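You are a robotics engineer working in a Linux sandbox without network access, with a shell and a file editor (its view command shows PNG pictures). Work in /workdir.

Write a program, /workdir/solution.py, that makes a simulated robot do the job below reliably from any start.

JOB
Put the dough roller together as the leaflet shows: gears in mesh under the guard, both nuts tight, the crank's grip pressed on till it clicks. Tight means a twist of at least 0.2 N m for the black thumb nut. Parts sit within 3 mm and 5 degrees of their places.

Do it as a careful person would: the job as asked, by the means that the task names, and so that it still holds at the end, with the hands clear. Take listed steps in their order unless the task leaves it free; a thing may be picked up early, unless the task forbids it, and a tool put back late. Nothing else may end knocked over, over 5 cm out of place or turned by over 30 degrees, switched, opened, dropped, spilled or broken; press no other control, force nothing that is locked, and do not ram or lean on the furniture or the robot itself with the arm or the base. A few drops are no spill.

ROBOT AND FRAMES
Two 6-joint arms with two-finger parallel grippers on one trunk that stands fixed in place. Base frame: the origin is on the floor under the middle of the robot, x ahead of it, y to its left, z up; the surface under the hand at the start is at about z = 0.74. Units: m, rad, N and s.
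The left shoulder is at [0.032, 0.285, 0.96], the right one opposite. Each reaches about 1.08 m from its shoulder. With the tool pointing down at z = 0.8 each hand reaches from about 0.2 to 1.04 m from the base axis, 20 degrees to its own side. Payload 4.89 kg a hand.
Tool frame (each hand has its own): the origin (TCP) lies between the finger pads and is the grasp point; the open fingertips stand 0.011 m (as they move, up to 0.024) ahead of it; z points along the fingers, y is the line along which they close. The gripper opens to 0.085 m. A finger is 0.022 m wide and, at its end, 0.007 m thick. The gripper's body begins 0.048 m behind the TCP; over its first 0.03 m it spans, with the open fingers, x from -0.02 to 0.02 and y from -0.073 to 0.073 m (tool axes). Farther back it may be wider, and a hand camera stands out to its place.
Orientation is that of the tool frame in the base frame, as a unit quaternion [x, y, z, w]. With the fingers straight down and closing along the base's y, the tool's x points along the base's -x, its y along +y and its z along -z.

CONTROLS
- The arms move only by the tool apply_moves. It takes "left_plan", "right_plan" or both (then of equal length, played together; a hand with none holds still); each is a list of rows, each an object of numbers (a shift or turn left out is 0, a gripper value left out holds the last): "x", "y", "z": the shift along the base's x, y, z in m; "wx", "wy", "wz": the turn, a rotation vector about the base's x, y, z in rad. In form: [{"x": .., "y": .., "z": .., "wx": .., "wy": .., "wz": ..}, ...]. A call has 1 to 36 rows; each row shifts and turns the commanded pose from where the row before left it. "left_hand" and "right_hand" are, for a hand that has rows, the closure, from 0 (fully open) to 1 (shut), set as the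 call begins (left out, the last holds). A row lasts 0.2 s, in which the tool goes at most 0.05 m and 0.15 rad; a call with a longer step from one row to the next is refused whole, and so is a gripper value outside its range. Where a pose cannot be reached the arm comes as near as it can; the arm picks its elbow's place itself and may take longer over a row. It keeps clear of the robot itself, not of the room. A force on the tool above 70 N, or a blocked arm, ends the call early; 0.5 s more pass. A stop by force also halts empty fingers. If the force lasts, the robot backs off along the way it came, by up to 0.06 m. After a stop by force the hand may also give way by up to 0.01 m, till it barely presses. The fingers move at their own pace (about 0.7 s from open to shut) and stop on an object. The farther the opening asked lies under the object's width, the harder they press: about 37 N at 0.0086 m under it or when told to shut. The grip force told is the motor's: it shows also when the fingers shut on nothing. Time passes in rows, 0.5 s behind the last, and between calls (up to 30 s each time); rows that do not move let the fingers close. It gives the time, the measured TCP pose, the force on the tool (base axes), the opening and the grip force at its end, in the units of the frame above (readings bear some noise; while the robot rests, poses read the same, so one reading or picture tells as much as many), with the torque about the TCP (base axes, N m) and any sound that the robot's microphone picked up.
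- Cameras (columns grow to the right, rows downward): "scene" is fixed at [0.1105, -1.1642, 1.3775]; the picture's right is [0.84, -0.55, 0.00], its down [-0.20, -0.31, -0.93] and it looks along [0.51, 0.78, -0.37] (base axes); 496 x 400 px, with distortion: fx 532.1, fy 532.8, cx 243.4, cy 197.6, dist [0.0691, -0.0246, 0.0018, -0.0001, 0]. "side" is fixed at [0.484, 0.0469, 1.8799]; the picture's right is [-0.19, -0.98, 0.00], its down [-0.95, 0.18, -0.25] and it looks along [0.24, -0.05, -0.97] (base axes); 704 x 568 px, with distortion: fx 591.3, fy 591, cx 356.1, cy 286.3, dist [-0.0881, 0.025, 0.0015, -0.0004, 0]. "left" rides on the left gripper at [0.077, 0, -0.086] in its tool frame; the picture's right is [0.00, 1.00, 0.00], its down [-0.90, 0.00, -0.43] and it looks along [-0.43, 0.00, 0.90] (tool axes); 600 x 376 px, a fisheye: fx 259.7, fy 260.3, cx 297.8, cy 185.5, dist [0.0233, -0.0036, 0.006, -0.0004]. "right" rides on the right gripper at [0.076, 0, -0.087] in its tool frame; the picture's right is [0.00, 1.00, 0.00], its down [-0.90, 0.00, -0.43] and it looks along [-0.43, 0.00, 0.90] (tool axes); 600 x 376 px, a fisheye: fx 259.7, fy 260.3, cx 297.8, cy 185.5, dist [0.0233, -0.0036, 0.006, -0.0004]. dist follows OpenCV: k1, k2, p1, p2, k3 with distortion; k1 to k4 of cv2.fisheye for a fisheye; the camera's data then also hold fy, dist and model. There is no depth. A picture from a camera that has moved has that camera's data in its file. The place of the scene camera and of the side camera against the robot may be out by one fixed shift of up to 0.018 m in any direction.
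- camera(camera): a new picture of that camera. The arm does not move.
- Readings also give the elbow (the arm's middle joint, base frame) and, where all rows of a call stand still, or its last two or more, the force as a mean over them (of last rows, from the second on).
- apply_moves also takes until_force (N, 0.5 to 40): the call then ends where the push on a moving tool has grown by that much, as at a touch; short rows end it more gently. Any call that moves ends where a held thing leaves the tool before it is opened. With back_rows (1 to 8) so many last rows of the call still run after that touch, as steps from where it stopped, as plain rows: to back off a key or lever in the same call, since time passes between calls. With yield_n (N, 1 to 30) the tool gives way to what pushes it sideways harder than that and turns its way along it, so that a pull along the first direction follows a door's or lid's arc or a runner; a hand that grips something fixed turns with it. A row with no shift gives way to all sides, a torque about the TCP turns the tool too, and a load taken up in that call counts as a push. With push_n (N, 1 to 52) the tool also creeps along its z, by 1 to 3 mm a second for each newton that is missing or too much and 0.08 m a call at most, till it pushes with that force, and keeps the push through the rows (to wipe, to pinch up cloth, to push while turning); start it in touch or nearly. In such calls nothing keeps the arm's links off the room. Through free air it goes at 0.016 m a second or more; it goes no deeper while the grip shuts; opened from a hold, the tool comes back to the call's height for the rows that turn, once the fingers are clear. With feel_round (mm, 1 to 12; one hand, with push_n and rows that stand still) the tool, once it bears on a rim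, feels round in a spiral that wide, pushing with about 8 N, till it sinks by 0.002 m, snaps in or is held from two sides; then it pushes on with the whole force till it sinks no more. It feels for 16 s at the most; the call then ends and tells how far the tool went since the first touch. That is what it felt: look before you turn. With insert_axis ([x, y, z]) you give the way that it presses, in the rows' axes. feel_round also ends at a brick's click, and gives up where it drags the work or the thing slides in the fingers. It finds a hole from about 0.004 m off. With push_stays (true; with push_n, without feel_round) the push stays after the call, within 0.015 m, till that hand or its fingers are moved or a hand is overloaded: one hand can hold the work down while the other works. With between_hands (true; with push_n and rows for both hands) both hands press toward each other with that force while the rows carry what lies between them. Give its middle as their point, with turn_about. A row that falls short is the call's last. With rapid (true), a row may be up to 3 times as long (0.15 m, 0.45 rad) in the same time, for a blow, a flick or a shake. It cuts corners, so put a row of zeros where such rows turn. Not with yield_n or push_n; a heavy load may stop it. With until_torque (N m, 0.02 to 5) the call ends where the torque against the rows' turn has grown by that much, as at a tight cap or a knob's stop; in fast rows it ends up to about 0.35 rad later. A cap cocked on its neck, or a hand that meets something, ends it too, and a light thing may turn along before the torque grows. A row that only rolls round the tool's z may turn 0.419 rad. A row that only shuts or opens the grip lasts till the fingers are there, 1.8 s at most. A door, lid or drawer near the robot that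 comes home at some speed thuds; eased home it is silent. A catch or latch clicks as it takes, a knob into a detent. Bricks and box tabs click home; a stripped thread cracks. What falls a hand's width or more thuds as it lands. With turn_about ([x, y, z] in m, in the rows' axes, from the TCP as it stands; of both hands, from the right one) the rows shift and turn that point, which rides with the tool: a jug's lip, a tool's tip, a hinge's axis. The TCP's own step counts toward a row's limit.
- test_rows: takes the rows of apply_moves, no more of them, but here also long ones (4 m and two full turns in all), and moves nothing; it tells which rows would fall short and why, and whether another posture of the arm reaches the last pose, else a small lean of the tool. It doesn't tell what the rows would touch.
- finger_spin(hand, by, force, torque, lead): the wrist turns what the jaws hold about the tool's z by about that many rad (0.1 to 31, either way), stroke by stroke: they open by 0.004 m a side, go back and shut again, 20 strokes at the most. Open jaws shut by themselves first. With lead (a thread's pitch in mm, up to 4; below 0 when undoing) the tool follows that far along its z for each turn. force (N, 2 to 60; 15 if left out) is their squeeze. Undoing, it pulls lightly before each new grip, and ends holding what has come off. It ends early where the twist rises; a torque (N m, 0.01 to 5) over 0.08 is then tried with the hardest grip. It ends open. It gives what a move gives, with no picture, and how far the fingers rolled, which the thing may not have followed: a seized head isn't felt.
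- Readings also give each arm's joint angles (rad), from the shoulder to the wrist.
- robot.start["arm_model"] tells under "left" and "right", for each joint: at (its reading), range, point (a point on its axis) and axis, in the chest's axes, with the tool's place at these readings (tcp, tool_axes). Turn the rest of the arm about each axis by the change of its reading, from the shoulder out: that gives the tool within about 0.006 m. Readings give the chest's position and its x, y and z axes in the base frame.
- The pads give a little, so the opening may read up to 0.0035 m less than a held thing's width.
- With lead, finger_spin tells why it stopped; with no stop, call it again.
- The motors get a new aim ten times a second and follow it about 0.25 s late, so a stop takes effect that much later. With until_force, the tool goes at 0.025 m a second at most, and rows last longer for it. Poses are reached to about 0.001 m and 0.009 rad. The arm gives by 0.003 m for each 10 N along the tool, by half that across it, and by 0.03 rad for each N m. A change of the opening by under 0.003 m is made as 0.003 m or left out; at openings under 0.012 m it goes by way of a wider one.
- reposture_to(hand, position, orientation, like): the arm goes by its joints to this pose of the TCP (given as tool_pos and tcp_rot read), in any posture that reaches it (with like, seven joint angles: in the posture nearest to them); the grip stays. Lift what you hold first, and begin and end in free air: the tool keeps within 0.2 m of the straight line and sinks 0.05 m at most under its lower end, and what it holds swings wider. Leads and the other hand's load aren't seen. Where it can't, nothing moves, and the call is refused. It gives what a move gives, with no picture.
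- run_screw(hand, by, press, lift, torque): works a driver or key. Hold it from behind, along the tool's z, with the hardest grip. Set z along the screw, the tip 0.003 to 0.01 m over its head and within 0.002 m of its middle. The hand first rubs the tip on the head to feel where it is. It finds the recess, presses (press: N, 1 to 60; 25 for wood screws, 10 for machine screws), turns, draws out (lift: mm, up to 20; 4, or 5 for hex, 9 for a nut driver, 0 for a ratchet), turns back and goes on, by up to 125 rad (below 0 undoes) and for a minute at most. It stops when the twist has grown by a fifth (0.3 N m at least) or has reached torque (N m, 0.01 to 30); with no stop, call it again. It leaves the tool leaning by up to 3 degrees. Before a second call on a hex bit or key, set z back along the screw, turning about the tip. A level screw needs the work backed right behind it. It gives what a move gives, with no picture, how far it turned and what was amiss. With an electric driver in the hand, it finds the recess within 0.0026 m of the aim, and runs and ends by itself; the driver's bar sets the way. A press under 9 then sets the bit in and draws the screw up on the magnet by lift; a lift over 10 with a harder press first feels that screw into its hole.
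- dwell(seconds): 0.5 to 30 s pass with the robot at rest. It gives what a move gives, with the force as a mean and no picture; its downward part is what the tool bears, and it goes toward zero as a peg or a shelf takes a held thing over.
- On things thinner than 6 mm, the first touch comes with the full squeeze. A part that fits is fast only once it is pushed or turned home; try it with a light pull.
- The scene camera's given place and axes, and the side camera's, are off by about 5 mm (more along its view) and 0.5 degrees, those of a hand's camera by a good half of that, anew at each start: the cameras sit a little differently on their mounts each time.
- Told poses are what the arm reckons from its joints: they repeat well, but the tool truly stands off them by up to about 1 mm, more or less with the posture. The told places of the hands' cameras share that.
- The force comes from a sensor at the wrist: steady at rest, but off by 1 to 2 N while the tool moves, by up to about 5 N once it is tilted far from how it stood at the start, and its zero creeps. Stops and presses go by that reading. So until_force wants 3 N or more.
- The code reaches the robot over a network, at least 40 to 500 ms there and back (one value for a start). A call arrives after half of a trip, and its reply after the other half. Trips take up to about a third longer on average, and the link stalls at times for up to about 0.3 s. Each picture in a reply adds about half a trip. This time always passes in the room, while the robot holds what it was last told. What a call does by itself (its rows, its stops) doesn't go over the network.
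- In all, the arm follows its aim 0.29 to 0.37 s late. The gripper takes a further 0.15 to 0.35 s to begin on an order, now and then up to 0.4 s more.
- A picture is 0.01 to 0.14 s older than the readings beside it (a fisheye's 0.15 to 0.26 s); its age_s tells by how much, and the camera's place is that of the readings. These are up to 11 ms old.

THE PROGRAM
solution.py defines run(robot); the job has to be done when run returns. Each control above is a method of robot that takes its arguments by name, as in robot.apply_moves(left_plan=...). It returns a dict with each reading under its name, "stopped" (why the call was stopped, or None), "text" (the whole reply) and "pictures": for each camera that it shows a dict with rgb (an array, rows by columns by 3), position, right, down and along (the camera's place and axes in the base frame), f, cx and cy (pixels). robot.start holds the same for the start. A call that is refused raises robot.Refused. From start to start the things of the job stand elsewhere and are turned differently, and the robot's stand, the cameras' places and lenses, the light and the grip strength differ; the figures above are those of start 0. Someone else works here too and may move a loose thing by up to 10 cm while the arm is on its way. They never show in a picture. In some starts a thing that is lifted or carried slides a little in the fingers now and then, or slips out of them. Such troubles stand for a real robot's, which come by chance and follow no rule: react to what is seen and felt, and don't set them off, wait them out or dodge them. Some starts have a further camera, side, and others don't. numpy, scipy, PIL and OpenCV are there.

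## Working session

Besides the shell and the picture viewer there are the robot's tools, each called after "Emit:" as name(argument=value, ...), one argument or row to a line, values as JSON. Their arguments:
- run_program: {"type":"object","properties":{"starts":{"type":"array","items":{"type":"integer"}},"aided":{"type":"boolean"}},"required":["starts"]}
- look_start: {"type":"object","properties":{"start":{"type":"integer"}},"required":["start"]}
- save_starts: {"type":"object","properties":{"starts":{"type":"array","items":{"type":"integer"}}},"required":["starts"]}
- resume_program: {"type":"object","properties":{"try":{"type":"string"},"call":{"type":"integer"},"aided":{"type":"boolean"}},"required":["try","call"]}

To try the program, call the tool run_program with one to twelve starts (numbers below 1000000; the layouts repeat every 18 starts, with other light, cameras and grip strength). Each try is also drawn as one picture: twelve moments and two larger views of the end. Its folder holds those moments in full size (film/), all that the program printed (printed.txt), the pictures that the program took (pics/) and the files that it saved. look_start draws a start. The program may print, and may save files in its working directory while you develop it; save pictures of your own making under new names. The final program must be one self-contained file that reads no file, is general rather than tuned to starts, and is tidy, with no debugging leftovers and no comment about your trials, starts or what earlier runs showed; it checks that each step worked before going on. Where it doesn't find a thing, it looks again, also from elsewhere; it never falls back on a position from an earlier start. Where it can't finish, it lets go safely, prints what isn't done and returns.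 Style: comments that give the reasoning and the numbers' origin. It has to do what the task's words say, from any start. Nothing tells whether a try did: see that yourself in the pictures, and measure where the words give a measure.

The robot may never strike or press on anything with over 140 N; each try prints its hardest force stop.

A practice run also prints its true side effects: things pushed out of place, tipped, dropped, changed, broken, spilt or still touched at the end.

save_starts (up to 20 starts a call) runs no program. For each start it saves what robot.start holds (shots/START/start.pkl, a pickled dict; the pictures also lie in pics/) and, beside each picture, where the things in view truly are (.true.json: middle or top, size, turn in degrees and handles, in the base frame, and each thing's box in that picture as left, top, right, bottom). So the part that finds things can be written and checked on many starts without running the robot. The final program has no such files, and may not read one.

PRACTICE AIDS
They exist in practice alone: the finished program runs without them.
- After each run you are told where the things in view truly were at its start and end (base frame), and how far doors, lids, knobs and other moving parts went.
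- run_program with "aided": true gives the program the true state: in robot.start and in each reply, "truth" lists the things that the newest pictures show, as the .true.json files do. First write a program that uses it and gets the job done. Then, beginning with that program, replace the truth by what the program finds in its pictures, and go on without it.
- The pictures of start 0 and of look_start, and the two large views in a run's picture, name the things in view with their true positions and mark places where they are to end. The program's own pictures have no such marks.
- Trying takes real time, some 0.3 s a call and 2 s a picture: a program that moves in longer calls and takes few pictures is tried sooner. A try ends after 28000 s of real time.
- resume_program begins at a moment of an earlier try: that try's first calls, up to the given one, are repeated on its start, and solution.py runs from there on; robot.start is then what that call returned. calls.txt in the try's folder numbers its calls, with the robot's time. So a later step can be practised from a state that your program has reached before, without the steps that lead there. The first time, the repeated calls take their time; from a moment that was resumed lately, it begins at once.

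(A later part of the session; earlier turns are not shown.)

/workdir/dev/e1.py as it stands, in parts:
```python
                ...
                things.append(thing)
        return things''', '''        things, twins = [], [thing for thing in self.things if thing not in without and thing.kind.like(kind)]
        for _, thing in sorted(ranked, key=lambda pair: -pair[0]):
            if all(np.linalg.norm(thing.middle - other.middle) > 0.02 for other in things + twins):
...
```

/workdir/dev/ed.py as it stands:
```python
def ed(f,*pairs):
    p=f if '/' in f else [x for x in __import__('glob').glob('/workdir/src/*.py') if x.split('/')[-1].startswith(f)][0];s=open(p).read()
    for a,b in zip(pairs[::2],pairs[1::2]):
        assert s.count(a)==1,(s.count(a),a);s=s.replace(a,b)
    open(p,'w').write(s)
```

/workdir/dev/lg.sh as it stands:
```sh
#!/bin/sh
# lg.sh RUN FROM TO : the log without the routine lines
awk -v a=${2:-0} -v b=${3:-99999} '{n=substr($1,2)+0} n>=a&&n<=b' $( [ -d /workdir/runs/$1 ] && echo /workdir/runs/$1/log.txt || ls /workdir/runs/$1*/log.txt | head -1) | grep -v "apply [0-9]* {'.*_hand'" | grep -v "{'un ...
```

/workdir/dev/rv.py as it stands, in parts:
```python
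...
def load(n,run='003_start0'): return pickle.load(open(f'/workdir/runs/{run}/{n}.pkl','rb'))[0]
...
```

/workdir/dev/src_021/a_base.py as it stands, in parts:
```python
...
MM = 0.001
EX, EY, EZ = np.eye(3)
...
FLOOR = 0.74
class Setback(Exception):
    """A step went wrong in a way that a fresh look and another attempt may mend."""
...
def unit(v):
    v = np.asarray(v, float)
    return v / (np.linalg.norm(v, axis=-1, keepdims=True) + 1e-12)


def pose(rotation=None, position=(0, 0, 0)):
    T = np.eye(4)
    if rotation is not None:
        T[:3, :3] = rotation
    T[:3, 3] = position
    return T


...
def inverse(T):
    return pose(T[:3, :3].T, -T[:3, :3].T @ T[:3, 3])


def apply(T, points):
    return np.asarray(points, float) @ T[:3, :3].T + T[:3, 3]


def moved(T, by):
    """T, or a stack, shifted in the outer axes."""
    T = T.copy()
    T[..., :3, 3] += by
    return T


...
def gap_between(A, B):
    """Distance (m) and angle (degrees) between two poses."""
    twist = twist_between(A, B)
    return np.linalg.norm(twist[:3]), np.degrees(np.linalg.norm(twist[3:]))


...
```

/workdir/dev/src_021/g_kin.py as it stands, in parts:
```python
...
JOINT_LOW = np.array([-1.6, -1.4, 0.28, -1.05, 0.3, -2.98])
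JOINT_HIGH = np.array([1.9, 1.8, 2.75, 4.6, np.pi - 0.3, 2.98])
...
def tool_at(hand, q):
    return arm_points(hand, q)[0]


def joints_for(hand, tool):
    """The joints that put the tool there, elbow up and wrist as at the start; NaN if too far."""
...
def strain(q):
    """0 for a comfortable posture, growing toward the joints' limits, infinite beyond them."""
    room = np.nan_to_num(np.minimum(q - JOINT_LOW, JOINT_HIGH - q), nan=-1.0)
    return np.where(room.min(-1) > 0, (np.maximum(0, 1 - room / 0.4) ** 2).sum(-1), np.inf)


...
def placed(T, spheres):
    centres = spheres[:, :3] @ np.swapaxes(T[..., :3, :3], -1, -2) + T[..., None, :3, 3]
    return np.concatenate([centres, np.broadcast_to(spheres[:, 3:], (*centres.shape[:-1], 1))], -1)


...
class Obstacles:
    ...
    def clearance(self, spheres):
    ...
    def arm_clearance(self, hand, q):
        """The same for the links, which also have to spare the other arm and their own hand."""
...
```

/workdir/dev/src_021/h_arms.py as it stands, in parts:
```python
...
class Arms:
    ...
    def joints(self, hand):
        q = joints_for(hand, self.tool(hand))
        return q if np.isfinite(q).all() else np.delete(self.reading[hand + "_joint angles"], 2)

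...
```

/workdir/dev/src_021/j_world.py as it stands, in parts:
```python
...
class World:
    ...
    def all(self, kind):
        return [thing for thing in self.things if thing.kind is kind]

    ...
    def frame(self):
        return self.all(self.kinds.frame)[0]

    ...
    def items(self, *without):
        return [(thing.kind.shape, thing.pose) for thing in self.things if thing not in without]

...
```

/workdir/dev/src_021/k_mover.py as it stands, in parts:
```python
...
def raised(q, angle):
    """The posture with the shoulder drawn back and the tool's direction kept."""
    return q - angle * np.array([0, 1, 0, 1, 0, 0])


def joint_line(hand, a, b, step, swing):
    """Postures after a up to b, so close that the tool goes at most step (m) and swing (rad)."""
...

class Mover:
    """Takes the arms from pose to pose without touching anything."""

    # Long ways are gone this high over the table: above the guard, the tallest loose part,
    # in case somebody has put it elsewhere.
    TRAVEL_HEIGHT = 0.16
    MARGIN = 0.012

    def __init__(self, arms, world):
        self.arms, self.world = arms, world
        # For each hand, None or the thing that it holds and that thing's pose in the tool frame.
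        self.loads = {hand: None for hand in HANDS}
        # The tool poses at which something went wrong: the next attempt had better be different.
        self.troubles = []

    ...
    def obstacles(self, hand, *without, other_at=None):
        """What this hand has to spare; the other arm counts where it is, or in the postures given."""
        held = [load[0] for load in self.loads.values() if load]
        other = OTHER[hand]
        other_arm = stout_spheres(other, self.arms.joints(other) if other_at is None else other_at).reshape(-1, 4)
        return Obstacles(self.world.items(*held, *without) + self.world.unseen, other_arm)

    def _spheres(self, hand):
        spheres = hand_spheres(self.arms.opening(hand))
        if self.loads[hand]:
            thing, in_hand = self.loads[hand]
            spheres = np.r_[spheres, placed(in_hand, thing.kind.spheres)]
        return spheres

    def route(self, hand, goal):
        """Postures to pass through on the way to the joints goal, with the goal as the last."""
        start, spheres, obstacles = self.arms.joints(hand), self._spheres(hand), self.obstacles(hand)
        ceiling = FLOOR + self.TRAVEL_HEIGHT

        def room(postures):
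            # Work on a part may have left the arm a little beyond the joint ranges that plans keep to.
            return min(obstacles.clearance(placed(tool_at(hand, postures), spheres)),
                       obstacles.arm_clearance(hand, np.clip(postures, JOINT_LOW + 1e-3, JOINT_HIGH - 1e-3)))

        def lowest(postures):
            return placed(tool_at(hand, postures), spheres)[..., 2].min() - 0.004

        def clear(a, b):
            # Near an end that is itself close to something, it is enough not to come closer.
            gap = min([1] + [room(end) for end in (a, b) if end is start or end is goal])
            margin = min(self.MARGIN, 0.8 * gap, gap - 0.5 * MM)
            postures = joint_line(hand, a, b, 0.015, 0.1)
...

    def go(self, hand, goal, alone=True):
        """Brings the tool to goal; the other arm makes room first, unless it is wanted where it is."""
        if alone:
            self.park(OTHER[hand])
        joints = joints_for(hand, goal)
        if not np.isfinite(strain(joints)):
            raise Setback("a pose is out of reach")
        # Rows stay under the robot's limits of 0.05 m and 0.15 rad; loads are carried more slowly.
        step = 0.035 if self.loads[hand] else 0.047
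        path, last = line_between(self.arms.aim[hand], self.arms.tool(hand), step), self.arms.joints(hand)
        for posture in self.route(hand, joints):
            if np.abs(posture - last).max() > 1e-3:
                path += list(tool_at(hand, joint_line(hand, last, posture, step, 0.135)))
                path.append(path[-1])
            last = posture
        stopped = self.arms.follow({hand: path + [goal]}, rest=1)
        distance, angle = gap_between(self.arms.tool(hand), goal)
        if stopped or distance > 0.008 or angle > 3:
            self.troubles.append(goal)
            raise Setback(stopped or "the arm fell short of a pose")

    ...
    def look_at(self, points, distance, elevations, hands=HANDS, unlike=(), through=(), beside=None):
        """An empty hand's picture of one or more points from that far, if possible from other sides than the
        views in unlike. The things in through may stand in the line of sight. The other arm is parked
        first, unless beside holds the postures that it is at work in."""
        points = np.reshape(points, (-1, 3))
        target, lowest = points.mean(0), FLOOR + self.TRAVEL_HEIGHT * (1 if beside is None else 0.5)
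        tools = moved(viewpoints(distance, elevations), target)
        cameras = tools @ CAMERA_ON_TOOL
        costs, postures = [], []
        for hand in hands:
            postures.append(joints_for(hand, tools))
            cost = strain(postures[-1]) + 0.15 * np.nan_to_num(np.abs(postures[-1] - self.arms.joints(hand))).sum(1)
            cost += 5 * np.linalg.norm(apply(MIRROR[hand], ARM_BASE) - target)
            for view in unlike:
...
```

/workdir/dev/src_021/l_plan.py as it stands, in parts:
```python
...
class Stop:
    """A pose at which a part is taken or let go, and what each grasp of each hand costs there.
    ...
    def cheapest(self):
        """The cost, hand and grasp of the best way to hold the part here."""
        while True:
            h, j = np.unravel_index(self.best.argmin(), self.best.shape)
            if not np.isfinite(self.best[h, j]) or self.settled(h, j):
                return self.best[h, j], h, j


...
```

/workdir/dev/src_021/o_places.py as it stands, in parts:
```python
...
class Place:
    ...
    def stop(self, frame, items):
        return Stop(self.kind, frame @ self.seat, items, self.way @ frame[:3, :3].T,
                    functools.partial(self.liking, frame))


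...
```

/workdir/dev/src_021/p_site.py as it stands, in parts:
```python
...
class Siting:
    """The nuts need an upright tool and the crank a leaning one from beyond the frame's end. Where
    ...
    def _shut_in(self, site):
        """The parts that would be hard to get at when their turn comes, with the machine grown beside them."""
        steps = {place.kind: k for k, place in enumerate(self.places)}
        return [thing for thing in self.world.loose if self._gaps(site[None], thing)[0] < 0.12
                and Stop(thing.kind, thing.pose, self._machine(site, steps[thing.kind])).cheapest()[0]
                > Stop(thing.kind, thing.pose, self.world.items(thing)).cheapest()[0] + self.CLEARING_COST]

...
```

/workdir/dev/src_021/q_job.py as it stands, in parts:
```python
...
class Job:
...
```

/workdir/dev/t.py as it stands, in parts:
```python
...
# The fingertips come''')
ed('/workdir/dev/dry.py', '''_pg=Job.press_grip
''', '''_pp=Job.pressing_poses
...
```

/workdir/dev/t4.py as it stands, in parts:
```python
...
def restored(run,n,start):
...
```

```bash
cd /workdir/dev; python3 - <<'EOF'
s=open('e1.py').read()
s=s.replace("""        things, twins = [], [thing for thing in self.things if thing not in without and thing.kind.like(kind)]
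""","""        # A fit may end on a better find, or on a part of the same look that is known already.
        rollers = self.kinds.drive, self.kinds.top
        things, twins = [], [thing for thing in self.things if thing not in without
                             and thing.kind in (rollers if kind in rollers else (kind,))]
""")
open('e1.py','w').write(s)
EOF
python3 e1.py; cat build.sh; cat dry.py; cat t4.py | head -40; ls ../runs/021_start36 | grep s_
```

```text
#!/bin/sh
# build.sh            final program;  build.sh -d [state.pkl] [more files]   with the harness
cd /workdir
if [ "$1" = "-d" ]; then shift; cat src/*.py dev/debug.py > solution.py
  case "$1" in *.pkl) echo "RESUME = '$(realpath $1)'" >> solution.py; shift;; esac
  for f in "$@"; do cat $f >> solution.py; done
else cat src/*.py "$@" | grep -v "#DBG" > solution.py; fi
python3 -m py_compile solution.py && rm -rf __pycache__
src=open('/workdir/dev/plan.py').read();exec(src[:src.index("if __name__")])
import traceback
Eyes.measure=lambda *a,**k:True
Eyes._gone=lambda *a:False
Eyes.locate_frame=lambda *a:None
def lh(s,hand,view,bound_for=None,twice=False):
    if twice or (bound_for is not None and os.environ.get('ALL') and not getattr(s,'was',0) is s.mover.loads[hand][0]):
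        s.was=s.mover.loads[hand][0];pts=apply(s.was.pose,s.was.kind.spheres[:,:3]);target=pts.mean(0)
        try:
            side=s.mover.look_at(pts,0.2,(20,35,50),(OTHER[hand],),[view]*3,[s.was],joints_for(hand,np.array([view.tool,bound_for])))
            a,b=side.camera[:3,3]-target,view.camera[:3,3]-target;LOG[-1]+=f'(s{np.degrees(np.arccos(unit(a)@unit(b))):.0f},{np.linalg.norm(a)*100:.0f})'
        except Setback as e: LOG[-1]+=f'(NOSIDE {str(e)[:12]})'
Eyes.locate_held=lh
import os
Eyes.locate_fitted=lambda *a:1.
Job.screw=lambda s,p,h,*a:(s.arms.slide(h,s.arms.aim[h]@shift(z=-.002)),s.tight_nuts.append(p))
Eyes.crank_roll=lambda *a:0.
_hr=Eyes.hexagon_roll
Eyes.hexagon_roll=lambda s:_hr(s)*0
_pp=Job.pressing_poses
def pp(s):
    r=_pp(s);LOG.append('NOHOLD' if r[2] is None else f'hold{((inverse(s.world.frame.pose)@r[2])[:3,3]*1e3).round()}{np.degrees(np.arccos(-r[2][2,2]*.99999)):.0f}');return r
Job.pressing_poses=pp
_pg=Job.press_grip
def pg(s):
    h=_pg(s);s.arms.sounds.append('snap');LOG.append(f'push:{h[0]}{np.degrees(np.arccos(-s.arms.tool(h)[2,2]*.99999)):.0f}');return h
Job.press_grip=pg
fit_roll=lambda k,T,*a:T
_grab=Handler.grab;LOG=[]
def grab(s,hand,thing,grasp,width,play,alone=True):
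    s.arms.robot.stopw=width;_grab(s,hand,thing,grasp,width,play,alone)
    t=s.arms.tool(hand);LOG.append(f'{thing.kind.name.split()[-1][:3]}:{hand[0]}{np.degrees(np.arccos(-t[2,2]*.99999)):.0f}'+'n'*(play<.005))
Handler.grab=grab
_am=Mock.apply_moves
def am(s,**k):
    for h in HANDS:
        if k.get(h+'_hand')==1: k[h+'_hand']=1-s.stopw/.085
    return _am(s,**k)
Mock.apply_moves=am
_rel=Handler.release
def rel(s,hand,play):
    LOG[-1]+=f'>{np.degrees(np.arccos(-s.arms.tool(hand)[2,2]*.99999)):.0f}'+'n'*(play<.005);_rel(s,hand,play)
Handler.release=rel
Job.prepare=lambda s:None
Job.ATTEMPTS=1
_chk=Job.check
def chk(s,place,views,**k):
    th=place.thing;s.world.move(th,th.kind.nearest_turn(s.world.frame.pose@place.seat,th.pose));_chk(s,place,views,**k)
Job.check=chk
if __name__=='__main__':
  for s in map(int,sys.argv[1:]):
    t0=time.time();r,J=mockjob(s);LOG.clear()
    try: J.work()
    except Setback as e: LOG.append('FAIL '+str(e)+' '+' '.join(f.name for f in traceback.extract_tb(e.__traceback__)[3:]))
    print(s,r.calls,r.pics,f'{r.rows/5:.0f}s cpu{time.time()-t0:.0f}',*LOG)
exec(open('/workdir/dev/mock.py').read())
def restored(run,n,start):
    st=pickle.load(open(f'/workdir/runs/{run}/s_{n:03d}.pkl','rb'));r=Mock(start%18)
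    r.T=dict(st['aim']); r.start={**r.start,**r.reading()}
    J=Job(r);W=J.world;K={k.name:k for k in vars(J.kinds).values() if isinstance(k,Kind)};W.unseen=[]
    for nm,T,seat,fallen in st['things']:
        t=Thing(K[nm],T);t.seat,t.fallen=seat,fallen;W.things.append(t)
    W.bounds=st['bounds']
    for p,(i,seat) in zip(J.places,st['places']): p.thing,p.seat=None if i is None else W.things[i],seat
    return r,J
if __name__=='__main__':
    r,J=restored('020_start30',481,30); r.w['right']=0.022; J.arms.reading=r.reading()
    M=J.mover
    for h in HANDS:
        q=J.arms.joints(h);o=M.obstacles(h);print(h,q,(inverse(J.world.frame.pose)@J.arms.tool(h)).round(3),o.clearance(placed(tool_at(h,q),M._spheres(h))),o.arm_clearance(h,q))
    _r=Mover.route
    def rr(s,h,g):
        print('route',h,g); return _r(s,h,g)
    Mover.route=rr
    try: J.eyes.hexagon_roll()
    except Setback as e: print(e)
s_072.pkl
s_103.pkl
s_125.pkl
s_163.pkl
s_199.pkl
s_223.pkl
s_248.pkl
s_273.pkl
s_304.pkl
s_328.pkl
s_358.pkl
s_387.pkl
s_429.pkl
s_461.pkl
s_502.pkl
s_523.pkl
s_572.pkl
s_586.pkl
s_607.pkl
s_628.pkl
s_642.pkl
s_663.pkl
s_684.pkl
s_705.pkl
s_722.pkl
```

```bash
cd /workdir/dev; sed -i 's/^Eyes._gone=lambda \*a:False/Eyes._gone=lambda *a:False\nEyes.refutes=lambda *a:False/' dry.py; head -c 600 core.py; cat > t9.py <<'EOF'
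exec(open('/workdir/dev/t4.py').read().split("if __name__")[0])
import time
np.set_printoptions(precision=3,suppress=True,linewidth=200)
r,J=restored('021_start36',502,36);W=J.world
g=W.all(J.kinds.grip)[0]
t=time.time();s=taking_stop(g,W.items(g));print(s.way@W.frame.pose[:3,:3],s.cheapest(),time.time()-t,apply(inverse(W.frame.pose),g.middle))
import glob
for f in sorted(glob.glob('/workdir/runs/02[01]_start*/s_*.pkl')):
    run=f.split('/')[-2];n=int(f[-7:-4])
    if n>110: continue
    r,J=restored(run,n,0);W=J.world;t=time.time()
    print(run,n,[th.kind.name for th in W.loose if len(taking_stop(th,W.items(th)).way)>1],[th.kind.name for th in Siting(J.handler,J.places)._shut_in(W.frame.pose)],round(time.time()-t,1))
EOF
python3 t9.py
```

```text
import glob,pickle,json
L=lambda *a:None
for _f in sorted(x.split('/')[-1][:-3] for x in glob.glob('/workdir/src/*.py')): exec(compile(open(f'/workdir/src/{_f}.py').read(),_f,'exec'))
def tool_of(r,h): return pose(Rotation.from_quat(r[h+'_tcp_rot']).as_matrix(),r[h+'_tool_pos'])
S0=pickle.load(open('/workdir/shots/0/start.pkl','rb'))
NOM={h:inverse(tool_of(S0,h))@View(h,S0['pictures'][h],{}).told for h in HANDS}
def loadv(fn,mounts):
    p,r=pickle.load(open(fn,'rb')); tag=fn.split('/')[-1][:-4]
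    h='right' if tag[:2] in('gd','bd') or tag in('t_top','t_c','pl_top') else 'left'
    v=View(h,p[[0.008 0.024 0.045]
 [0.008 0.024 0.001]] (np.float32(inf), np.int64(0), np.int64(0)) 0.17620468139648438 [-0.155 -0.012  0.011]
020_start22 103 [] [] 0.7
020_start27 72 [] [] 1.0
020_start27 97 [] [] 1.1
020_start28 74 [] [] 0.8
020_start28 106 [] [] 0.7
020_start29 72 [] [] 1.2
020_start29 97 [] [] 1.3
020_start30 74 [] [] 0.6
020_start30 106 [] [] 0.6
020_start32 73 [] [] 0.6
020_start32 96 [] [] 0.6
020_start33 73 [] [] 1.1
020_start33 96 [] [] 1.1
020_start34 72 [] [] 1.0
020_start34 97 [] [] 1.2
021_start29 72 [] [] 1.4
021_start29 103 [] [] 1.4
021_start30 74 [] [] 0.5
021_start36 72 [] [] 1.0
021_start36 103 [] ['crank grip'] 0.9
021_start37 72 [] [] 0.5
021_start37 96 [] [] 0.5
021_start38 106 [] [] 1.0
021_start39 73 [] [] 0.8
021_start39 103 [] [] 0.5
021_start40 75 [] [] 0.9
021_start40 97 [] [] 0.8
021_start41 72 [] [] 1.3
021_start41 102 [] [] 1.2
```

```bash
cd /workdir/dev; python3 - <<'EOF'
from ed import ed
ed('l_','''                return Stop(kind, thing.pose, items, [side + Stop.RUN_IN * EZ, side + MM * EZ])
''','''                stop = Stop(kind, thing.pose, items, [side + Stop.RUN_IN * EZ, side + MM * EZ])
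                if np.isfinite(stop.cheapest()[0]):
                    return stop
''')
EOF
python3 t9.py | head -1; (python3 dry.py 0 1 2 3 4 5 6 7 8 > d1.txt 2>&1 &  python3 dry.py 9 10 11 12 13 14 15 16 17 > d2.txt 2>&1; wait); cat d1.txt d2.txt | cut -c1-60; grep -c -E "FAIL|NOHOLD|NOSIDE|Error" d1.txt d2.txt
```

```text
[[-0.005  0.025  0.045]
0 319 110 906s cpu25 gri:l4>4 fra:l10 fra:r20 rol:l8>8 blo:r
1 261 94 725s cpu20 rol:l8>8 blo:r0>0 blo:r30>30 rol:l8>8 ke
2 305 106 863s cpu25 rol:l8>8 blo:r0>0 blo:r15>15 rol:l8>8 k
3 318 108 857s cpu31 fra:l10 fra:r0 rol:r8>8 blo:l0>0 blo:l0
4 303 106 863s cpu22 rol:l8>8 blo:l0>0 blo:l0>0 rol:l8>8 kee
5 286 100 777s cpu24 fra:l10 fra:r10 rol:l8>8 blo:l0>0 blo:r
6 315 108 889s cpu20 fra:l10 fra:r30 rol:l8>8 blo:r0>0 blo:l
7 276 98 778s cpu24 rol:l8>8 blo:l0>0 blo:r0>0 rol:l8>8 kee:
8 279 98 788s cpu21 rol:l8>8 blo:l0>0 blo:r0>0 rol:l8>8 kee:
9 280 98 781s cpu24 rol:l8>8 blo:l0>0 blo:r15>15 rol:l8>8 ke
10 283 100 771s cpu20 fra:l10 fra:r0 rol:l8>8 blo:r0>0 blo:l
11 272 98 759s cpu20 rol:l0>0 blo:r0>0 blo:r15>15 rol:l15>0 
12 321 108 905s cpu21 fra:l20 fra:r20 rol:l8>8 blo:l0>0 blo:
13 300 104 848s cpu24 fra:l10 fra:r0 rol:l8>8 blo:l0>0 blo:r
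14 272 98 746s cpu20 rol:l8>8 blo:r0>0 blo:r15>15 rol:l15>0 
15 269 98 738s cpu19 rol:l0>0 blo:r0>0 blo:l0>0 rol:l15>0 ke
16 260 94 713s cpu20 rol:l8>8 blo:r0>0 blo:r0>0 rol:l8>8 kee
17 324 108 872s cpu26 fra:l0 fra:r10 rol:l8>8 blo:l0>0 blo:r
d1.txt:0
d2.txt:0
```

```bash
cd /workdir; dev/build.sh -d runs/021_start36/s_523.pkl
```

```text
(no output)
```

Emit:
resume_program(
  try="021_start36",
  call=523,
)

```text
start 36: the program ran to its end; ended at 2377 s after 168 calls; force stops 0; side effects: none; picture: runs/022_start36/film.png
truly, at the start (base frame, m): blue roller frame middle [0.799, 0.034, 0.833], turned -1.0 degrees; long drive roller middle [0.77, 0.283, 0.769], turned 64.0 degrees; short top roller middle [0.842, 0.27, 0.769], turned 67.0 degrees; top plate middle [0.711, -0.354, 0.76], turned -95.0 degrees; red gear guard middle [0.906, -0.511, 0.813], turned -80.0 degrees; bronze bearing block middle [0.593, -0.309, 0.758], turned -124.0 degrees; black keeper block middle [0.605, -0.22, 0.753], turned 166.0 degrees; white dough table middle [0.859, -0.218, 0.798], turned -93.0 degrees; bronze bearing block middle [0.683, -0.113, 0.758], turned -99.0 degrees; black keeper block middle [0.881, -0.387, 0.753], turned -50.0 degrees; white dough table middle [1.008, -0.308, 0.798], turned 37.0 degrees; roller crank middle [0.581, 0.243, 0.76], turned 114.0 degrees; black thumb nut middle [0.915, 0.297, 0.747], turned -135.0 degrees; black thumb nut middle [0.66, 0.212, 0.747], turned -103.0 degrees; walnut crank grip middle [0.619, 0.106, 0.751], turned 172.0 degrees; beech parts board middle [0.707, -0.399, 0.754], turned -95.0 degrees
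truly, at the end (base frame, m): blue roller frame middle [0.756, 0.004, 0.833], turned -41.0 degrees; long drive roller middle [0.742, 0.016, 0.838], turned 49.0 degrees; short top roller middle [0.752, 0.008, 0.874], turned -131.0 degrees; top plate middle [0.744, 0.016, 0.911], turned -41.0 degrees; red gear guard middle [0.825, -0.055, 0.828], turned -41.0 degrees; bronze bearing block middle [0.807, -0.039, 0.863], turned -41.0 degrees; black keeper block middle [0.807, -0.039, 0.894], turned 139.0 degrees; white dough table middle [0.783, 0.06, 0.813], turned 139.0 degrees; bronze bearing block middle [0.682, 0.068, 0.863], turned 139.0 degrees; black keeper block middle [0.682, 0.068, 0.894], turned -40.0 degrees; white dough table middle [0.705, -0.03, 0.813], turned 139.0 degrees; roller crank middle [0.659, 0.091, 0.805], turned -132.0 degrees; black thumb nut middle [0.793, -0.054, 0.922], turned -87.0 degrees; black thumb nut middle [0.695, 0.083, 0.922], turned -31.0 degrees; walnut crank grip middle [0.648, 0.105, 0.77], turned -131.0 degrees
The dough roller is put together.
calls 691 setbacks ['the crank does not sit at its place']
```

```bash
cd /workdir; dev/lg.sh 022_start36 523 700 150 | grep -E "STEP|SETBACK|FIND|found|grab|set_down|enter|fitted"; dev/build.sh -d runs/021_start36/s_502.pkl
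```

```text
[523] STEP <lambda> t=1839.6 cpu2
[523] STEP do crank's grip t=1839.6 cpu2
[525] fitted crank q0.12 [-0.01 0.05 0.21] [-0.51 0.03 -0. ] seat [-95.01 0.05 98.31]
[527] fitted crank q0.42 [ 0.79 0.63 -0.27] [-0.89 0.87 0.1 ] seat [-94.21 0.63 97.83]
[529] fitted crank q0.03 [-20.94 0.84 0.21] [-0.79 -0.15 0.11] seat [-115.94 0.84 98.31]
[531] fitted crank q0.09 [-1. -1.72 0.17] [ 1.25 -0.22 -0.23] seat [-96. -1.72 98.27]
[531] SETBACK the crank does not sit at its place < do do check >
[535] FIND AGAIN crank grip
[545] found [-34.61 -18.7 -0.41] [-3.41 -5.27 -6.24]
[545] FIND AGAIN crank
[555] found [ 11.67 23.26 -87.85] [-23. 87.32 -53.53]
[555] STEP do crank's grip t=1940.4 cpu49
[562] FIND AGAIN crank
[572] found [-0.22 -0.09 0.32] [-0.17 -0.07 0.02]
[572] grab left crank lean29 w8.0 play4 [68. -0.87 27.5 ]
[579] set_down left [621.83 163.74 740. ]
[591] grab left crank lean30 w23.9 play9 [2. 0. 9.54]
[613] enter [0. 0. 0. 0.] -1.1
[619] fitted crank q1.19 [-0.68 -0.23 -0.28] [ 0.11 -0.24 -0.23] seat [-95.68 -0.23 97.82]
[619] FIND AGAIN crank grip
[630] found [-0.19 -0.19 -0.82] [ 1.17 0.17 -0.02]
[630] grab left crank grip lean11 w22.9 play9 [ 2.9 0. 37.22]
[651] enter [0. 0. 0. 0.] 11.9
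[655] fitted crank grip q0.79 [-16.48 -0.27 1.14] [-0. -0.12 0.38] seat [-120.48 4.15 31.38]
[658] fitted crank grip q1.07 [-11.39 0. -0.28] [ 0. -0.1 -0.28] seat [-115.39 4.42 29.96]
[682] fitted crank grip q1.00 [0.03 0.05 0.35] [ 0.01 -0.19 -0.16] seat [-103.97 4.47 30.59]
[682] STEP review t=2346.1 cpu109
[690] fitted guard q0.81 [-0.09 0.92 0.34] [0.46 0.26 0. ] seat [107.41 0.92 14.34]
[690] fitted top plate q0.98 [-0.74 0.78 -0.1 ] [ 1.13 -0.45 0.42] seat [ -0.74 0.78 166.6 ]
[690] fitted thumb nut q1.08 [0.37 0.45 0.27] [-0.46 0.23 -0. ] seat [ 82.37 -19.55 175.17]
[690] fitted thumb nut q0.83 [-0.11 0.06 -0.14] [-0.84 0.14 0. ] seat [-82.11 20.06 174.76]
[690] fitted dough table q1.41 [-0.62 -0.55 2.39] [-0.41 -0.02 0.31] seat [-0.62 59.45 16.39]
[690] fitted dough table q1.43 [-0.21 0.76 2.1 ] [ 0.24 -0.02 0.51] seat [ -0.21 -59.24 16.1 ]
[690] fitted crank q1.08 [-0.02 -0.43 0.14] [ 0.34 -0.1 0.04] seat [-95.02 -0.43 98.24]
[690] fitted crank grip q0.10 [-32.98 -0.04 -0.01] [ 0. 0. -0.02] seat [-136.98 1.81 30.12]
[690] fitted crank grip q1.19 [ 0.58 0.04 -0.41] [-0.01 -0.04 0.06] seat [-103.42 4.91 29.86]
```

Emit:
resume_program(
  try="021_start36",
  call=502,
)

```text
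start 36: the program ran to its end; ended at 2024 s after 85 calls; force stops 0; side effects: none; picture: runs/023_start36/film.png
truly, at the start (base frame, m): blue roller frame middle [0.799, 0.034, 0.833], turned -1.0 degrees; long drive roller middle [0.77, 0.283, 0.769], turned 64.0 degrees; short top roller middle [0.842, 0.27, 0.769], turned 67.0 degrees; top plate middle [0.711, -0.354, 0.76], turned -95.0 degrees; red gear guard middle [0.906, -0.511, 0.813], turned -80.0 degrees; bronze bearing block middle [0.593, -0.309, 0.758], turned -124.0 degrees; black keeper block middle [0.605, -0.22, 0.753], turned 166.0 degrees; white dough table middle [0.859, -0.218, 0.798], turned -93.0 degrees; bronze bearing block middle [0.683, -0.113, 0.758], turned -99.0 degrees; black keeper block middle [0.881, -0.387, 0.753], turned -50.0 degrees; white dough table middle [1.008, -0.308, 0.798], turned 37.0 degrees; roller crank middle [0.581, 0.243, 0.76], turned 114.0 degrees; black thumb nut middle [0.915, 0.297, 0.747], turned -135.0 degrees; black thumb nut middle [0.66, 0.212, 0.747], turned -103.0 degrees; walnut crank grip middle [0.619, 0.106, 0.751], turned 172.0 degrees; beech parts board middle [0.707, -0.399, 0.754], turned -95.0 degrees
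truly, at the end (base frame, m): blue roller frame middle [0.757, 0.004, 0.833], turned -41.0 degrees; long drive roller middle [0.743, 0.016, 0.838], turned 49.0 degrees; short top roller middle [0.751, 0.009, 0.874], turned -131.0 degrees; top plate middle [0.744, 0.016, 0.911], turned -41.0 degrees; red gear guard middle [0.826, -0.055, 0.828], turned -41.0 degrees; bronze bearing block middle [0.807, -0.039, 0.863], turned -41.0 degrees; black keeper block middle [0.806, -0.038, 0.894], turned 139.0 degrees; white dough table middle [0.783, 0.061, 0.813], turned 139.0 degrees; bronze bearing block middle [0.682, 0.068, 0.863], turned 140.0 degrees; black keeper block middle [0.683, 0.068, 0.894], turned -41.0 degrees; white dough table middle [0.706, -0.031, 0.813], turned 140.0 degrees; roller crank middle [0.658, 0.09, 0.805], turned -132.0 degrees; black thumb nut middle [0.793, -0.054, 0.922], turned -87.0 degrees; black thumb nut middle [0.695, 0.083, 0.922], turned -31.0 degrees; walnut crank grip middle [0.645, 0.102, 0.77], turned 50.0 degrees
The dough roller is put together.
calls 587 setbacks []
```

```bash
cd /workdir; for r in runs/0*_start*; do [ -f $r/log.txt ] && awk -v r=$r '/ grab /{g=$3" "$4" "$5} /SETBACK.*(left the tool|slipped)/{s=$0; sub(/.*SETBACK/,"",s); sub(/\(.*</,"<",s); p=$1" "g" :"s; n=1} n&&/found/{print r, p, "=>", $3,$4,$5,$6; n=0}' $r/log.txt; done | sed 's/runs.//; s/  */ /g' | cut -c1-190
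```

```text
019_start23 [347] right top plate : stopped in row 8 < do fill take guarded > => [ 0.47 -0.63 6.65]
020_start30 [281] right guard lean30 : stopped in row 9 < do fill set_down go > => [ -8.87 -19.02 3.64]
020_start32 [270] right bronze block : stopped in row 7 < do fill fit_in go > => [16.69 0.57 0.49] [
021_start29 [148] left bronze block : stopped in row 6 < do fill fit_in go > => [ 71.3 -143.47 35.97]
021_start30 [403] left thumb nut : stopped in row 8 < do fill fit_in go > => [-161.45 128.13 -0.32] [
021_start36 [518] left crank grip : the crank grip has slipped < do fill set_down > => [-34.61 -18.79 -0.97] [-1.98
021_start38 [263] right keeper lean15 : stopped in row 7 < do fill fit_in go > => [-69.21 -15.27 12.45] [
021_start41 [145] left bronze block : stopped in row 15 < do fill fit_in go > => [-96.82 -37.88 -4.13] [-91.41
021_start41 [357] right guard lean15 : stopped in row 8 < do fill take guarded > => [ 2.91 0.21 -0.09]
```

```bash
cd /workdir; for r in runs/0*_start*; do [ -f $r/log.txt ] && awk -v r=$r '/STEP/{st=$4" "$5" "$6} /SETBACK/{sb=$1; sub(/\[/,"",sb); sub(/\]/,"",sb); why=$3" "$4" "$5" "$6" "$7" "$8" "$9} /FIND AGAIN/{f=$4" "$5; n=$1} /found/{print r, n, "step:", st, "| find", f, "| last setback", sb, why, "=>", $3,$4,$5,$6}' $r/log.txt; done | sed 's/runs.//; s/  */ /g' | grep -v -E "021_start(30|36)|02[23]_" | cut -c1-200
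```

```text
017_start5 [120] step: bronze block at | find bronze block | last setback 110 the bronze block is not where it => [38.8 32.83 -0.05] [-0.01
017_start5 [638] step: crank t=2037.2 cpu88 | find crank | last setback 630 the crank does not sit at its => [-29.26 76.32 -84.8 ]
019_start18 [273] step: keeper at the | find keeper | last setback 264 the keeper is not where it was => [-59.1 -24.35 -0.01] [
019_start23 [352] step: top plate t=987.8 | find top plate | last setback 347 stopped in row 8 (right hand): the => [ 0.47 -0.63 6.65]
019_start24 [338] step: thumb nut at | find thumb nut | last setback 328 the thumb nut is not where it => [-46.5 -64.48 -0.01] [
019_start35 [229] step: keeper at the | find keeper | last setback 217 the keeper is not where it was => [-44.51 -53.41 -0.01] [
020_start22 [144] step: bronze block at | find bronze block | last setback 135 the bronze block is not where it => [-33.87 87.98 0.1 ]
020_start27 [142] step: bronze block at | find bronze block | last setback 133 the bronze block is not where it => [55.76 42.9 0.05] [
020_start29 [115] step: bronze block at | find bronze block | last setback 106 the bronze block is not where it => [-23.09 -95.3 -0.01] [-0.01
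020_start29 [548] step: top plate t=1246.3 | find top plate | last setback 542 the top plate has swung round in => [ 216.53 254.07 -154.89]
020_start29 [563] step: top plate t=1473.5 | find top plate | last setback 542 the top plate has swung round in => [ 0.95 -0.1 2.99]
020_start29 [596] step: top plate t=1473.5 | find top plate | last setback 542 the top plate has swung round in => [ 0.01 -0.07 0.29]
020_start29 [611] step: top plate t=1612.4 | find top plate | last setback 607 no hand can bring the top plate => [ 0.05 0.12 -0.97]
020_start30 [287] step: guard t=973.3 cpu70 | find guard | last setback 281 stopped in row 9 (right hand): the => [ -8.87 -19.02 3.64]
020_start32 [275] step: bronze block at | find bronze block | last setback 270 stopped in row 7 (right hand): the => [16.69 0.57 0.49] [
020_start32 [285] step: bronze block at | find bronze block | last setback 270 stopped in row 7 (right hand): the => [0.02 0.18 0.11] [
021_start29 [153] step: bronze block at | find bronze block | last setback 148 stopped in row 6 (left hand): the => [ 71.3 -143.47 35.97]
021_start29 [164] step: bronze block at | find bronze block | last setback 148 stopped in row 6 (left hand): the => [-0.34 0.31 -0.86] [
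021_start38 [268] step: keeper at the | find keeper | last setback 263 stopped in row 7 (right hand): the => [-69.21 -15.27 12.45] [
021_start38 [300] step: keeper at the | find keeper | last setback 263 stopped in row 7 (right hand): the => [-2.52 -1.74 -2.14] [
021_start38 [329] step: keeper at the | find keeper | last setback 263 stopped in row 7 (right hand): the => [ -4.45 -15.14 -25.03]
021_start41 [150] step: bronze block at | find bronze block | last setback 145 stopped in row 15 (left hand): the => [-96.82 -37.88 -4.13] [-91.41
021_start41 [161] step: bronze block at | find bronze block | last setback 145 stopped in row 15 (left hand): the => [ 0.19 -0.01 0.19]
021_start41 [363] step: guard t=1235.0 cpu129 | find guard | last setback 357 stopped in row 8 (right hand): the => [ 2.91 0.21 -0.09]
```

```bash
cd /workdir/dev; python3 - <<'EOF'
p='/workdir/src/k_mover.py';s=open(p).read()
a=s.index('    def route(self, hand, goal):');b=s.index('    def go(self, hand, goal, alone=True):')
s=s[:a]+'''    def route(self, hand, goal):
        """Postures to pass through on the way to the joints goal, with the goal as the last."""
        trip = Trip(hand, self.arms.joints(hand), goal, self._spheres(hand), self.obstacles(hand))
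        way = (self.loads[hand] and trip.low_way()) or trip.direct_way() or trip.high_way()
        if not way:
            self.troubles.append(tool_at(hand, goal))
            raise Setback("there is no free way for the arm")
        return way

'''+s[b:]
a=s.index('class Mover:');b=s.index('    def __init__(self, arms, world):')
s=s[:a]+'''class Trip:
    """Finds a free way between two postures: the postures after start, up to the goal, or None."""

    # Long ways are gone this high over the table: above the guard, the tallest loose part,
    # in case somebody has put it elsewhere.
    HEIGHT = 0.16
    # A load is kept lower where there is room, so that it neither falls hard nor rolls far if it
    # slips: just above the small parts, or above the dough tables.
    LOAD_HEIGHTS = 0.06, 0.13
    MARGIN = 0.012

    def __init__(self, hand, start, goal, spheres, obstacles):
        """The spheres cover the hand and its load."""
        self.hand, self.start, self.goal, self.spheres, self.obstacles = hand, start, goal, spheres, obstacles

    def _room(self, postures):
        # Work on a part may have left the arm a little beyond the joint ranges that plans keep to.
        within = np.clip(postures, JOINT_LOW + 1e-3, JOINT_HIGH - 1e-3)
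        return min(self.obstacles.clearance(placed(tool_at(self.hand, postures), self.spheres)),
                   self.obstacles.arm_clearance(self.hand, within))

    def _height(self, a, b=None):
        """The least height of hand and load over the table, in a posture or on the way to another."""
        postures = a if b is None else np.linspace(a, b, 12)
        return placed(tool_at(self.hand, postures), self.spheres)[..., 2].min() - 0.004 - FLOOR

    def _clear(self, a, b):
        # Near an end that is itself close to something, it is enough not to come closer.
        gap = min([1] + [self._room(end) for end in (a, b) if end is self.start or end is self.goal])
        margin = min(self.MARGIN, 0.8 * gap, gap - 0.5 * MM)
        postures = joint_line(self.hand, a, b, 0.015, 0.1)
        return all(self._room(part) > margin for part in np.array_split(postures, len(postures) // 8 + 1))

    def _shifted(self, q, by):
        return joints_for(self.hand, moved(tool_at(self.hand, q), by))

    def _aloft(self, q, extra, straight):
        """A posture at the height for long ways: straight up if that is asked and in reach, else swung up."""
        above = self._shifted(q, EZ * (max(0, self.HEIGHT - self._height(q)) + 0.4 * extra))
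        if straight and np.isfinite(strain(above)):
            return above
        enough = (angle for angle in np.arange(0, 0.9, 0.03) if self._height(raised(q, angle)) > self.HEIGHT)
        return raised(q, next(enough, 0.9) + extra)

    def direct_way(self):
        distance, angle = gap_between(*tool_at(self.hand, np.array([self.start, self.goal])))
        if distance < 0.06 and angle < 30 or self._height(self.start, self.goal) > self.HEIGHT:
            return [self.goal] if self._clear(self.start, self.goal) else None

    def low_way(self):
        """Along the table, and up or down only as near to the goal as there is room for that."""
        start, goal = self.start, self.goal
        back = (tool_at(self.hand, start) - tool_at(self.hand, goal))[:3, 3] * (1, 1, 0)
        for height, short in itertools.product(self.LOAD_HEIGHTS, (0, 0.06, 0.12, 0.18)):
            if self._height(start) < height + 0.01 and short < np.linalg.norm(back) - 0.06:
                near = self._shifted(goal, short * unit(back))
                if np.isfinite(strain(near)):
                    first, last = (self._shifted(q, (height - self._height(q)) * EZ) for q in (start, near))
                    way = [start, first, last, *[near] * (short > 0), goal]
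                    if (np.isfinite(strain(np.array(way[1:]))).all() and self._height(first, last) > height - 0.015
                            and all(map(self._clear, way, way[1:]))):
                        return way[1:]

    def high_way(self):
        """Ways grow from both ends until two of them can be joined: first simply higher and higher,
        then with ever wider detours."""
        random, trees = np.random.default_rng(0), ([[self.start]], [[self.goal]])
        for attempt, (own, other) in itertools.product(range(250), (trees, trees[::-1])):
            spread = max(0, attempt - 11) / 250 * np.array([0.6, 0.6, 0.9, 0.9, 0.9, 1.5])
            way = own[random.integers(len(own)) if attempt > 40 and attempt % 2 else 0]
            via = self._aloft(way[-1], 0.08 * (attempt % 6), attempt % 12 < 6) + spread * random.normal(size=6)
            if np.isfinite(strain(via)) and self._height(via) > self.HEIGHT - 0.01 and self._clear(way[-1], via):
                own.append(way + [via])
                for back in other[1:][-2:]:
                    if self._height(via, back[-1]) > self.HEIGHT - 0.01 and self._clear(via, back[-1]):
                        whole = own[-1] + back[::-1]
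                        return whole[1:] if own is trees[0] else whole[-2::-1]


class Mover:
    """Takes the arms from pose to pose without touching anything."""

'''+s[b:]
s=s.replace('FLOOR + self.TRAVEL_HEIGHT * (1','FLOOR + Trip.HEIGHT * (1').replace('step = 0.035 if self.loads[hand]','step = 0.028 if self.loads[hand]')
open(p,'w').write(s)
EOF
grep -rn "TRAVEL_HEIGHT\|\.MARGIN" ../src *.py | grep -v "Trip\|src_0" | head; cat >> dry.py <<'EOF'
EOF
python3 - <<'EOF'
s=open('/workdir/dev/dry.py').read()
s=s.replace("Job.prepare=lambda s:None","""_lw=Trip.low_way
def lw(s):
    w=_lw(s)
    if os.environ.get('LOW'):
        d=np.linalg.norm((tool_at(s.hand,s.start)-tool_at(s.hand,s.goal))[:2,3])
        LOG[-1]+=f'[{d*100:.0f}:'+('-' if not w else f'h{s._height(w[0])*100:.0f}/{max(s._height(q) for q in np.linspace(w[0],w[1],9))*100:.0f},s{np.linalg.norm((tool_at(s.hand,w[1])-tool_at(s.hand,s.goal))[:2,3])*100:.0f}')+']'
    return w
Trip.low_way=lw
Job.prepare=lambda s:None""")
open('/workdir/dev/dry.py','w').write(s)
EOF
(LOW=1 python3 dry.py 0 1 2 > d1.txt 2>&1 & LOW=1 python3 dry.py 9 10 12 > d2.txt 2>&1; wait); cat d1.txt d2.txt
```

```text
../src/k_mover.py:67:        margin = min(self.MARGIN, 0.8 * gap, gap - 0.5 * MM)
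0 320 110 925s cpu25 gri:l4[19:h6/6,s0]>4 fra:l10 fra:r20 rol:l8[26:-]>8 blo:r0[36:h6/6,s18]>0 blo:l0[17:h13/13,s6]>0 rol:l8[27:-]>8 kee:r0[28:h6/6,s18]>0 kee:r15[49:h13/13,s12]>15 gua:r0[45:-]>0 pla:r0[42:h13/13,s18]>0 nut:l0[40:h13/14,s0]>0 nut:r0[27:-]>0 nut:l0[14:h13/13,s6]>0 tab:r0[43:-]>0 tab:r15[32:h6/6,s12]>15 cra:l30[18:-](s102,26)>60 gri:l4[19:h13/13,s0](s76,32)>30 hold[-30.   0. 204.]0 push:l0
1 263 94 745s cpu19 rol:l8[24:h13/13,s12]>8 blo:r0[29:h6/6,s12]>0 blo:r30[28:-]>30 rol:l8[24:h6/6,s18]>8 kee:r0[32:h13/13,s18]>0 kee:r15[27:h6/6,s12]>15 gua:r0[57:h6/13,s0]>0 pla:r0[41:h6/6,s18]>0 nut:l0[36:h6/6,s18]>0 nut:l0[27:h6/6,s12]>0 tab:r0[40:-]>0 tab:r0[49:h6/6,s0]>0 cra:l45[35:-](s97,26)>45 gri:l11[20:h6/6,s0](s88,32)>15 hold[-30.   0. 204.]0 push:l0
2 307 106 876s cpu25 rol:l8[30:-]>8 blo:r0[33:h6/6,s18]>0 blo:r15[14:h13/13,s6]>15 rol:l8[33:-]>8 kee:r0[57:-]>0 kee:r15[27:-]>15 gua:r15[46:-]>15 pla:r0[31:-]>0 nut:l0[18:h13/13,s12]>0 nut:l0[45:-]>0 tab:r0[44:-]>0 tab:l30[44:-]>30 tab:l0[34:-]>0 cra:l0[12:h6/6,s0]>0 cra:r30[25:-](s68,26)>60 gri:l4[20:h6/6,s0]>4 gri:r11[29:-](s90,32)>15 hold[-30.   0. 204.]0 push:r0
9 280 98 792s cpu23 rol:l8[32:-]>8 blo:l0[21:h6/6,s12]>0 blo:r15[20:-]>15 rol:l8[31:-]>8 kee:r15[56:h13/13,s18]>15 kee:r15[44:h13/13,s6]>15 gua:r15[37:-]>15 pla:r0n[25:-]>0 nut:l0[28:h6/6,s18]>0 nut:l0[17:-]>0 tab:r0[26:-]>0 tab:r0[31:h6/6,s0]>0 cra:r30[38:-](s65,26)>60 gri:l4[29:h6/6,s0]>4 gri:r11[37:-](s87,32)>15 hold[-30.   0. 204.]0 push:r0
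10 285 100 787s cpu20 fra:l10 fra:r0 rol:l8[29:-]>8 blo:r0[31:h6/6,s12]>0 blo:l0[22:h6/6,s12]>0 rol:l8[30:-]>8 kee:r0[26:h6/6,s12]>0 kee:r0[50:h6/7,s12]>0 gua:r0[15:h13/13,s0]>0 pla:l0[34:-]>0 nut:l0[25:-]>0 nut:l0[16:h13/13,s6]>0 tab:l15[33:-]>15 tab:r0[43:h6/6,s0]>0 cra:l30[23:h6/7,s0](s65,26)>60 gri:l11[7:h6/6,s0](s87,32)>15 hold[ 40.  -0. 204.]0 push:l0
12 329 108 926s cpu22 fra:l20 fra:r20 rol:l8[39:-]>8 blo:l0[19:h6/6,s12]>0 blo:r0[35:h6/6,s12]>0 rol:l8[41:-]>8 kee:r0[26:h13/13,s12]>0 kee:r15[23:h6/6,s12]>15 gua:r30[61:-]>60 gua:l0[20:h6/7,s0]>0 pla:r0[30:h6/6,s18]>0 nut:l0[23:h13/13,s12]>0 nut:l0[46:h6/6,s18]>0 tab:r15[54:-]>15 tab:r30[23:-]>30 cra:l15[62:-]>15 cra:r30[12:-](s103,26)>60 gri:l4[65:-](s90,26)>30 hold[-30.   0. 204.]0 push:r0
```

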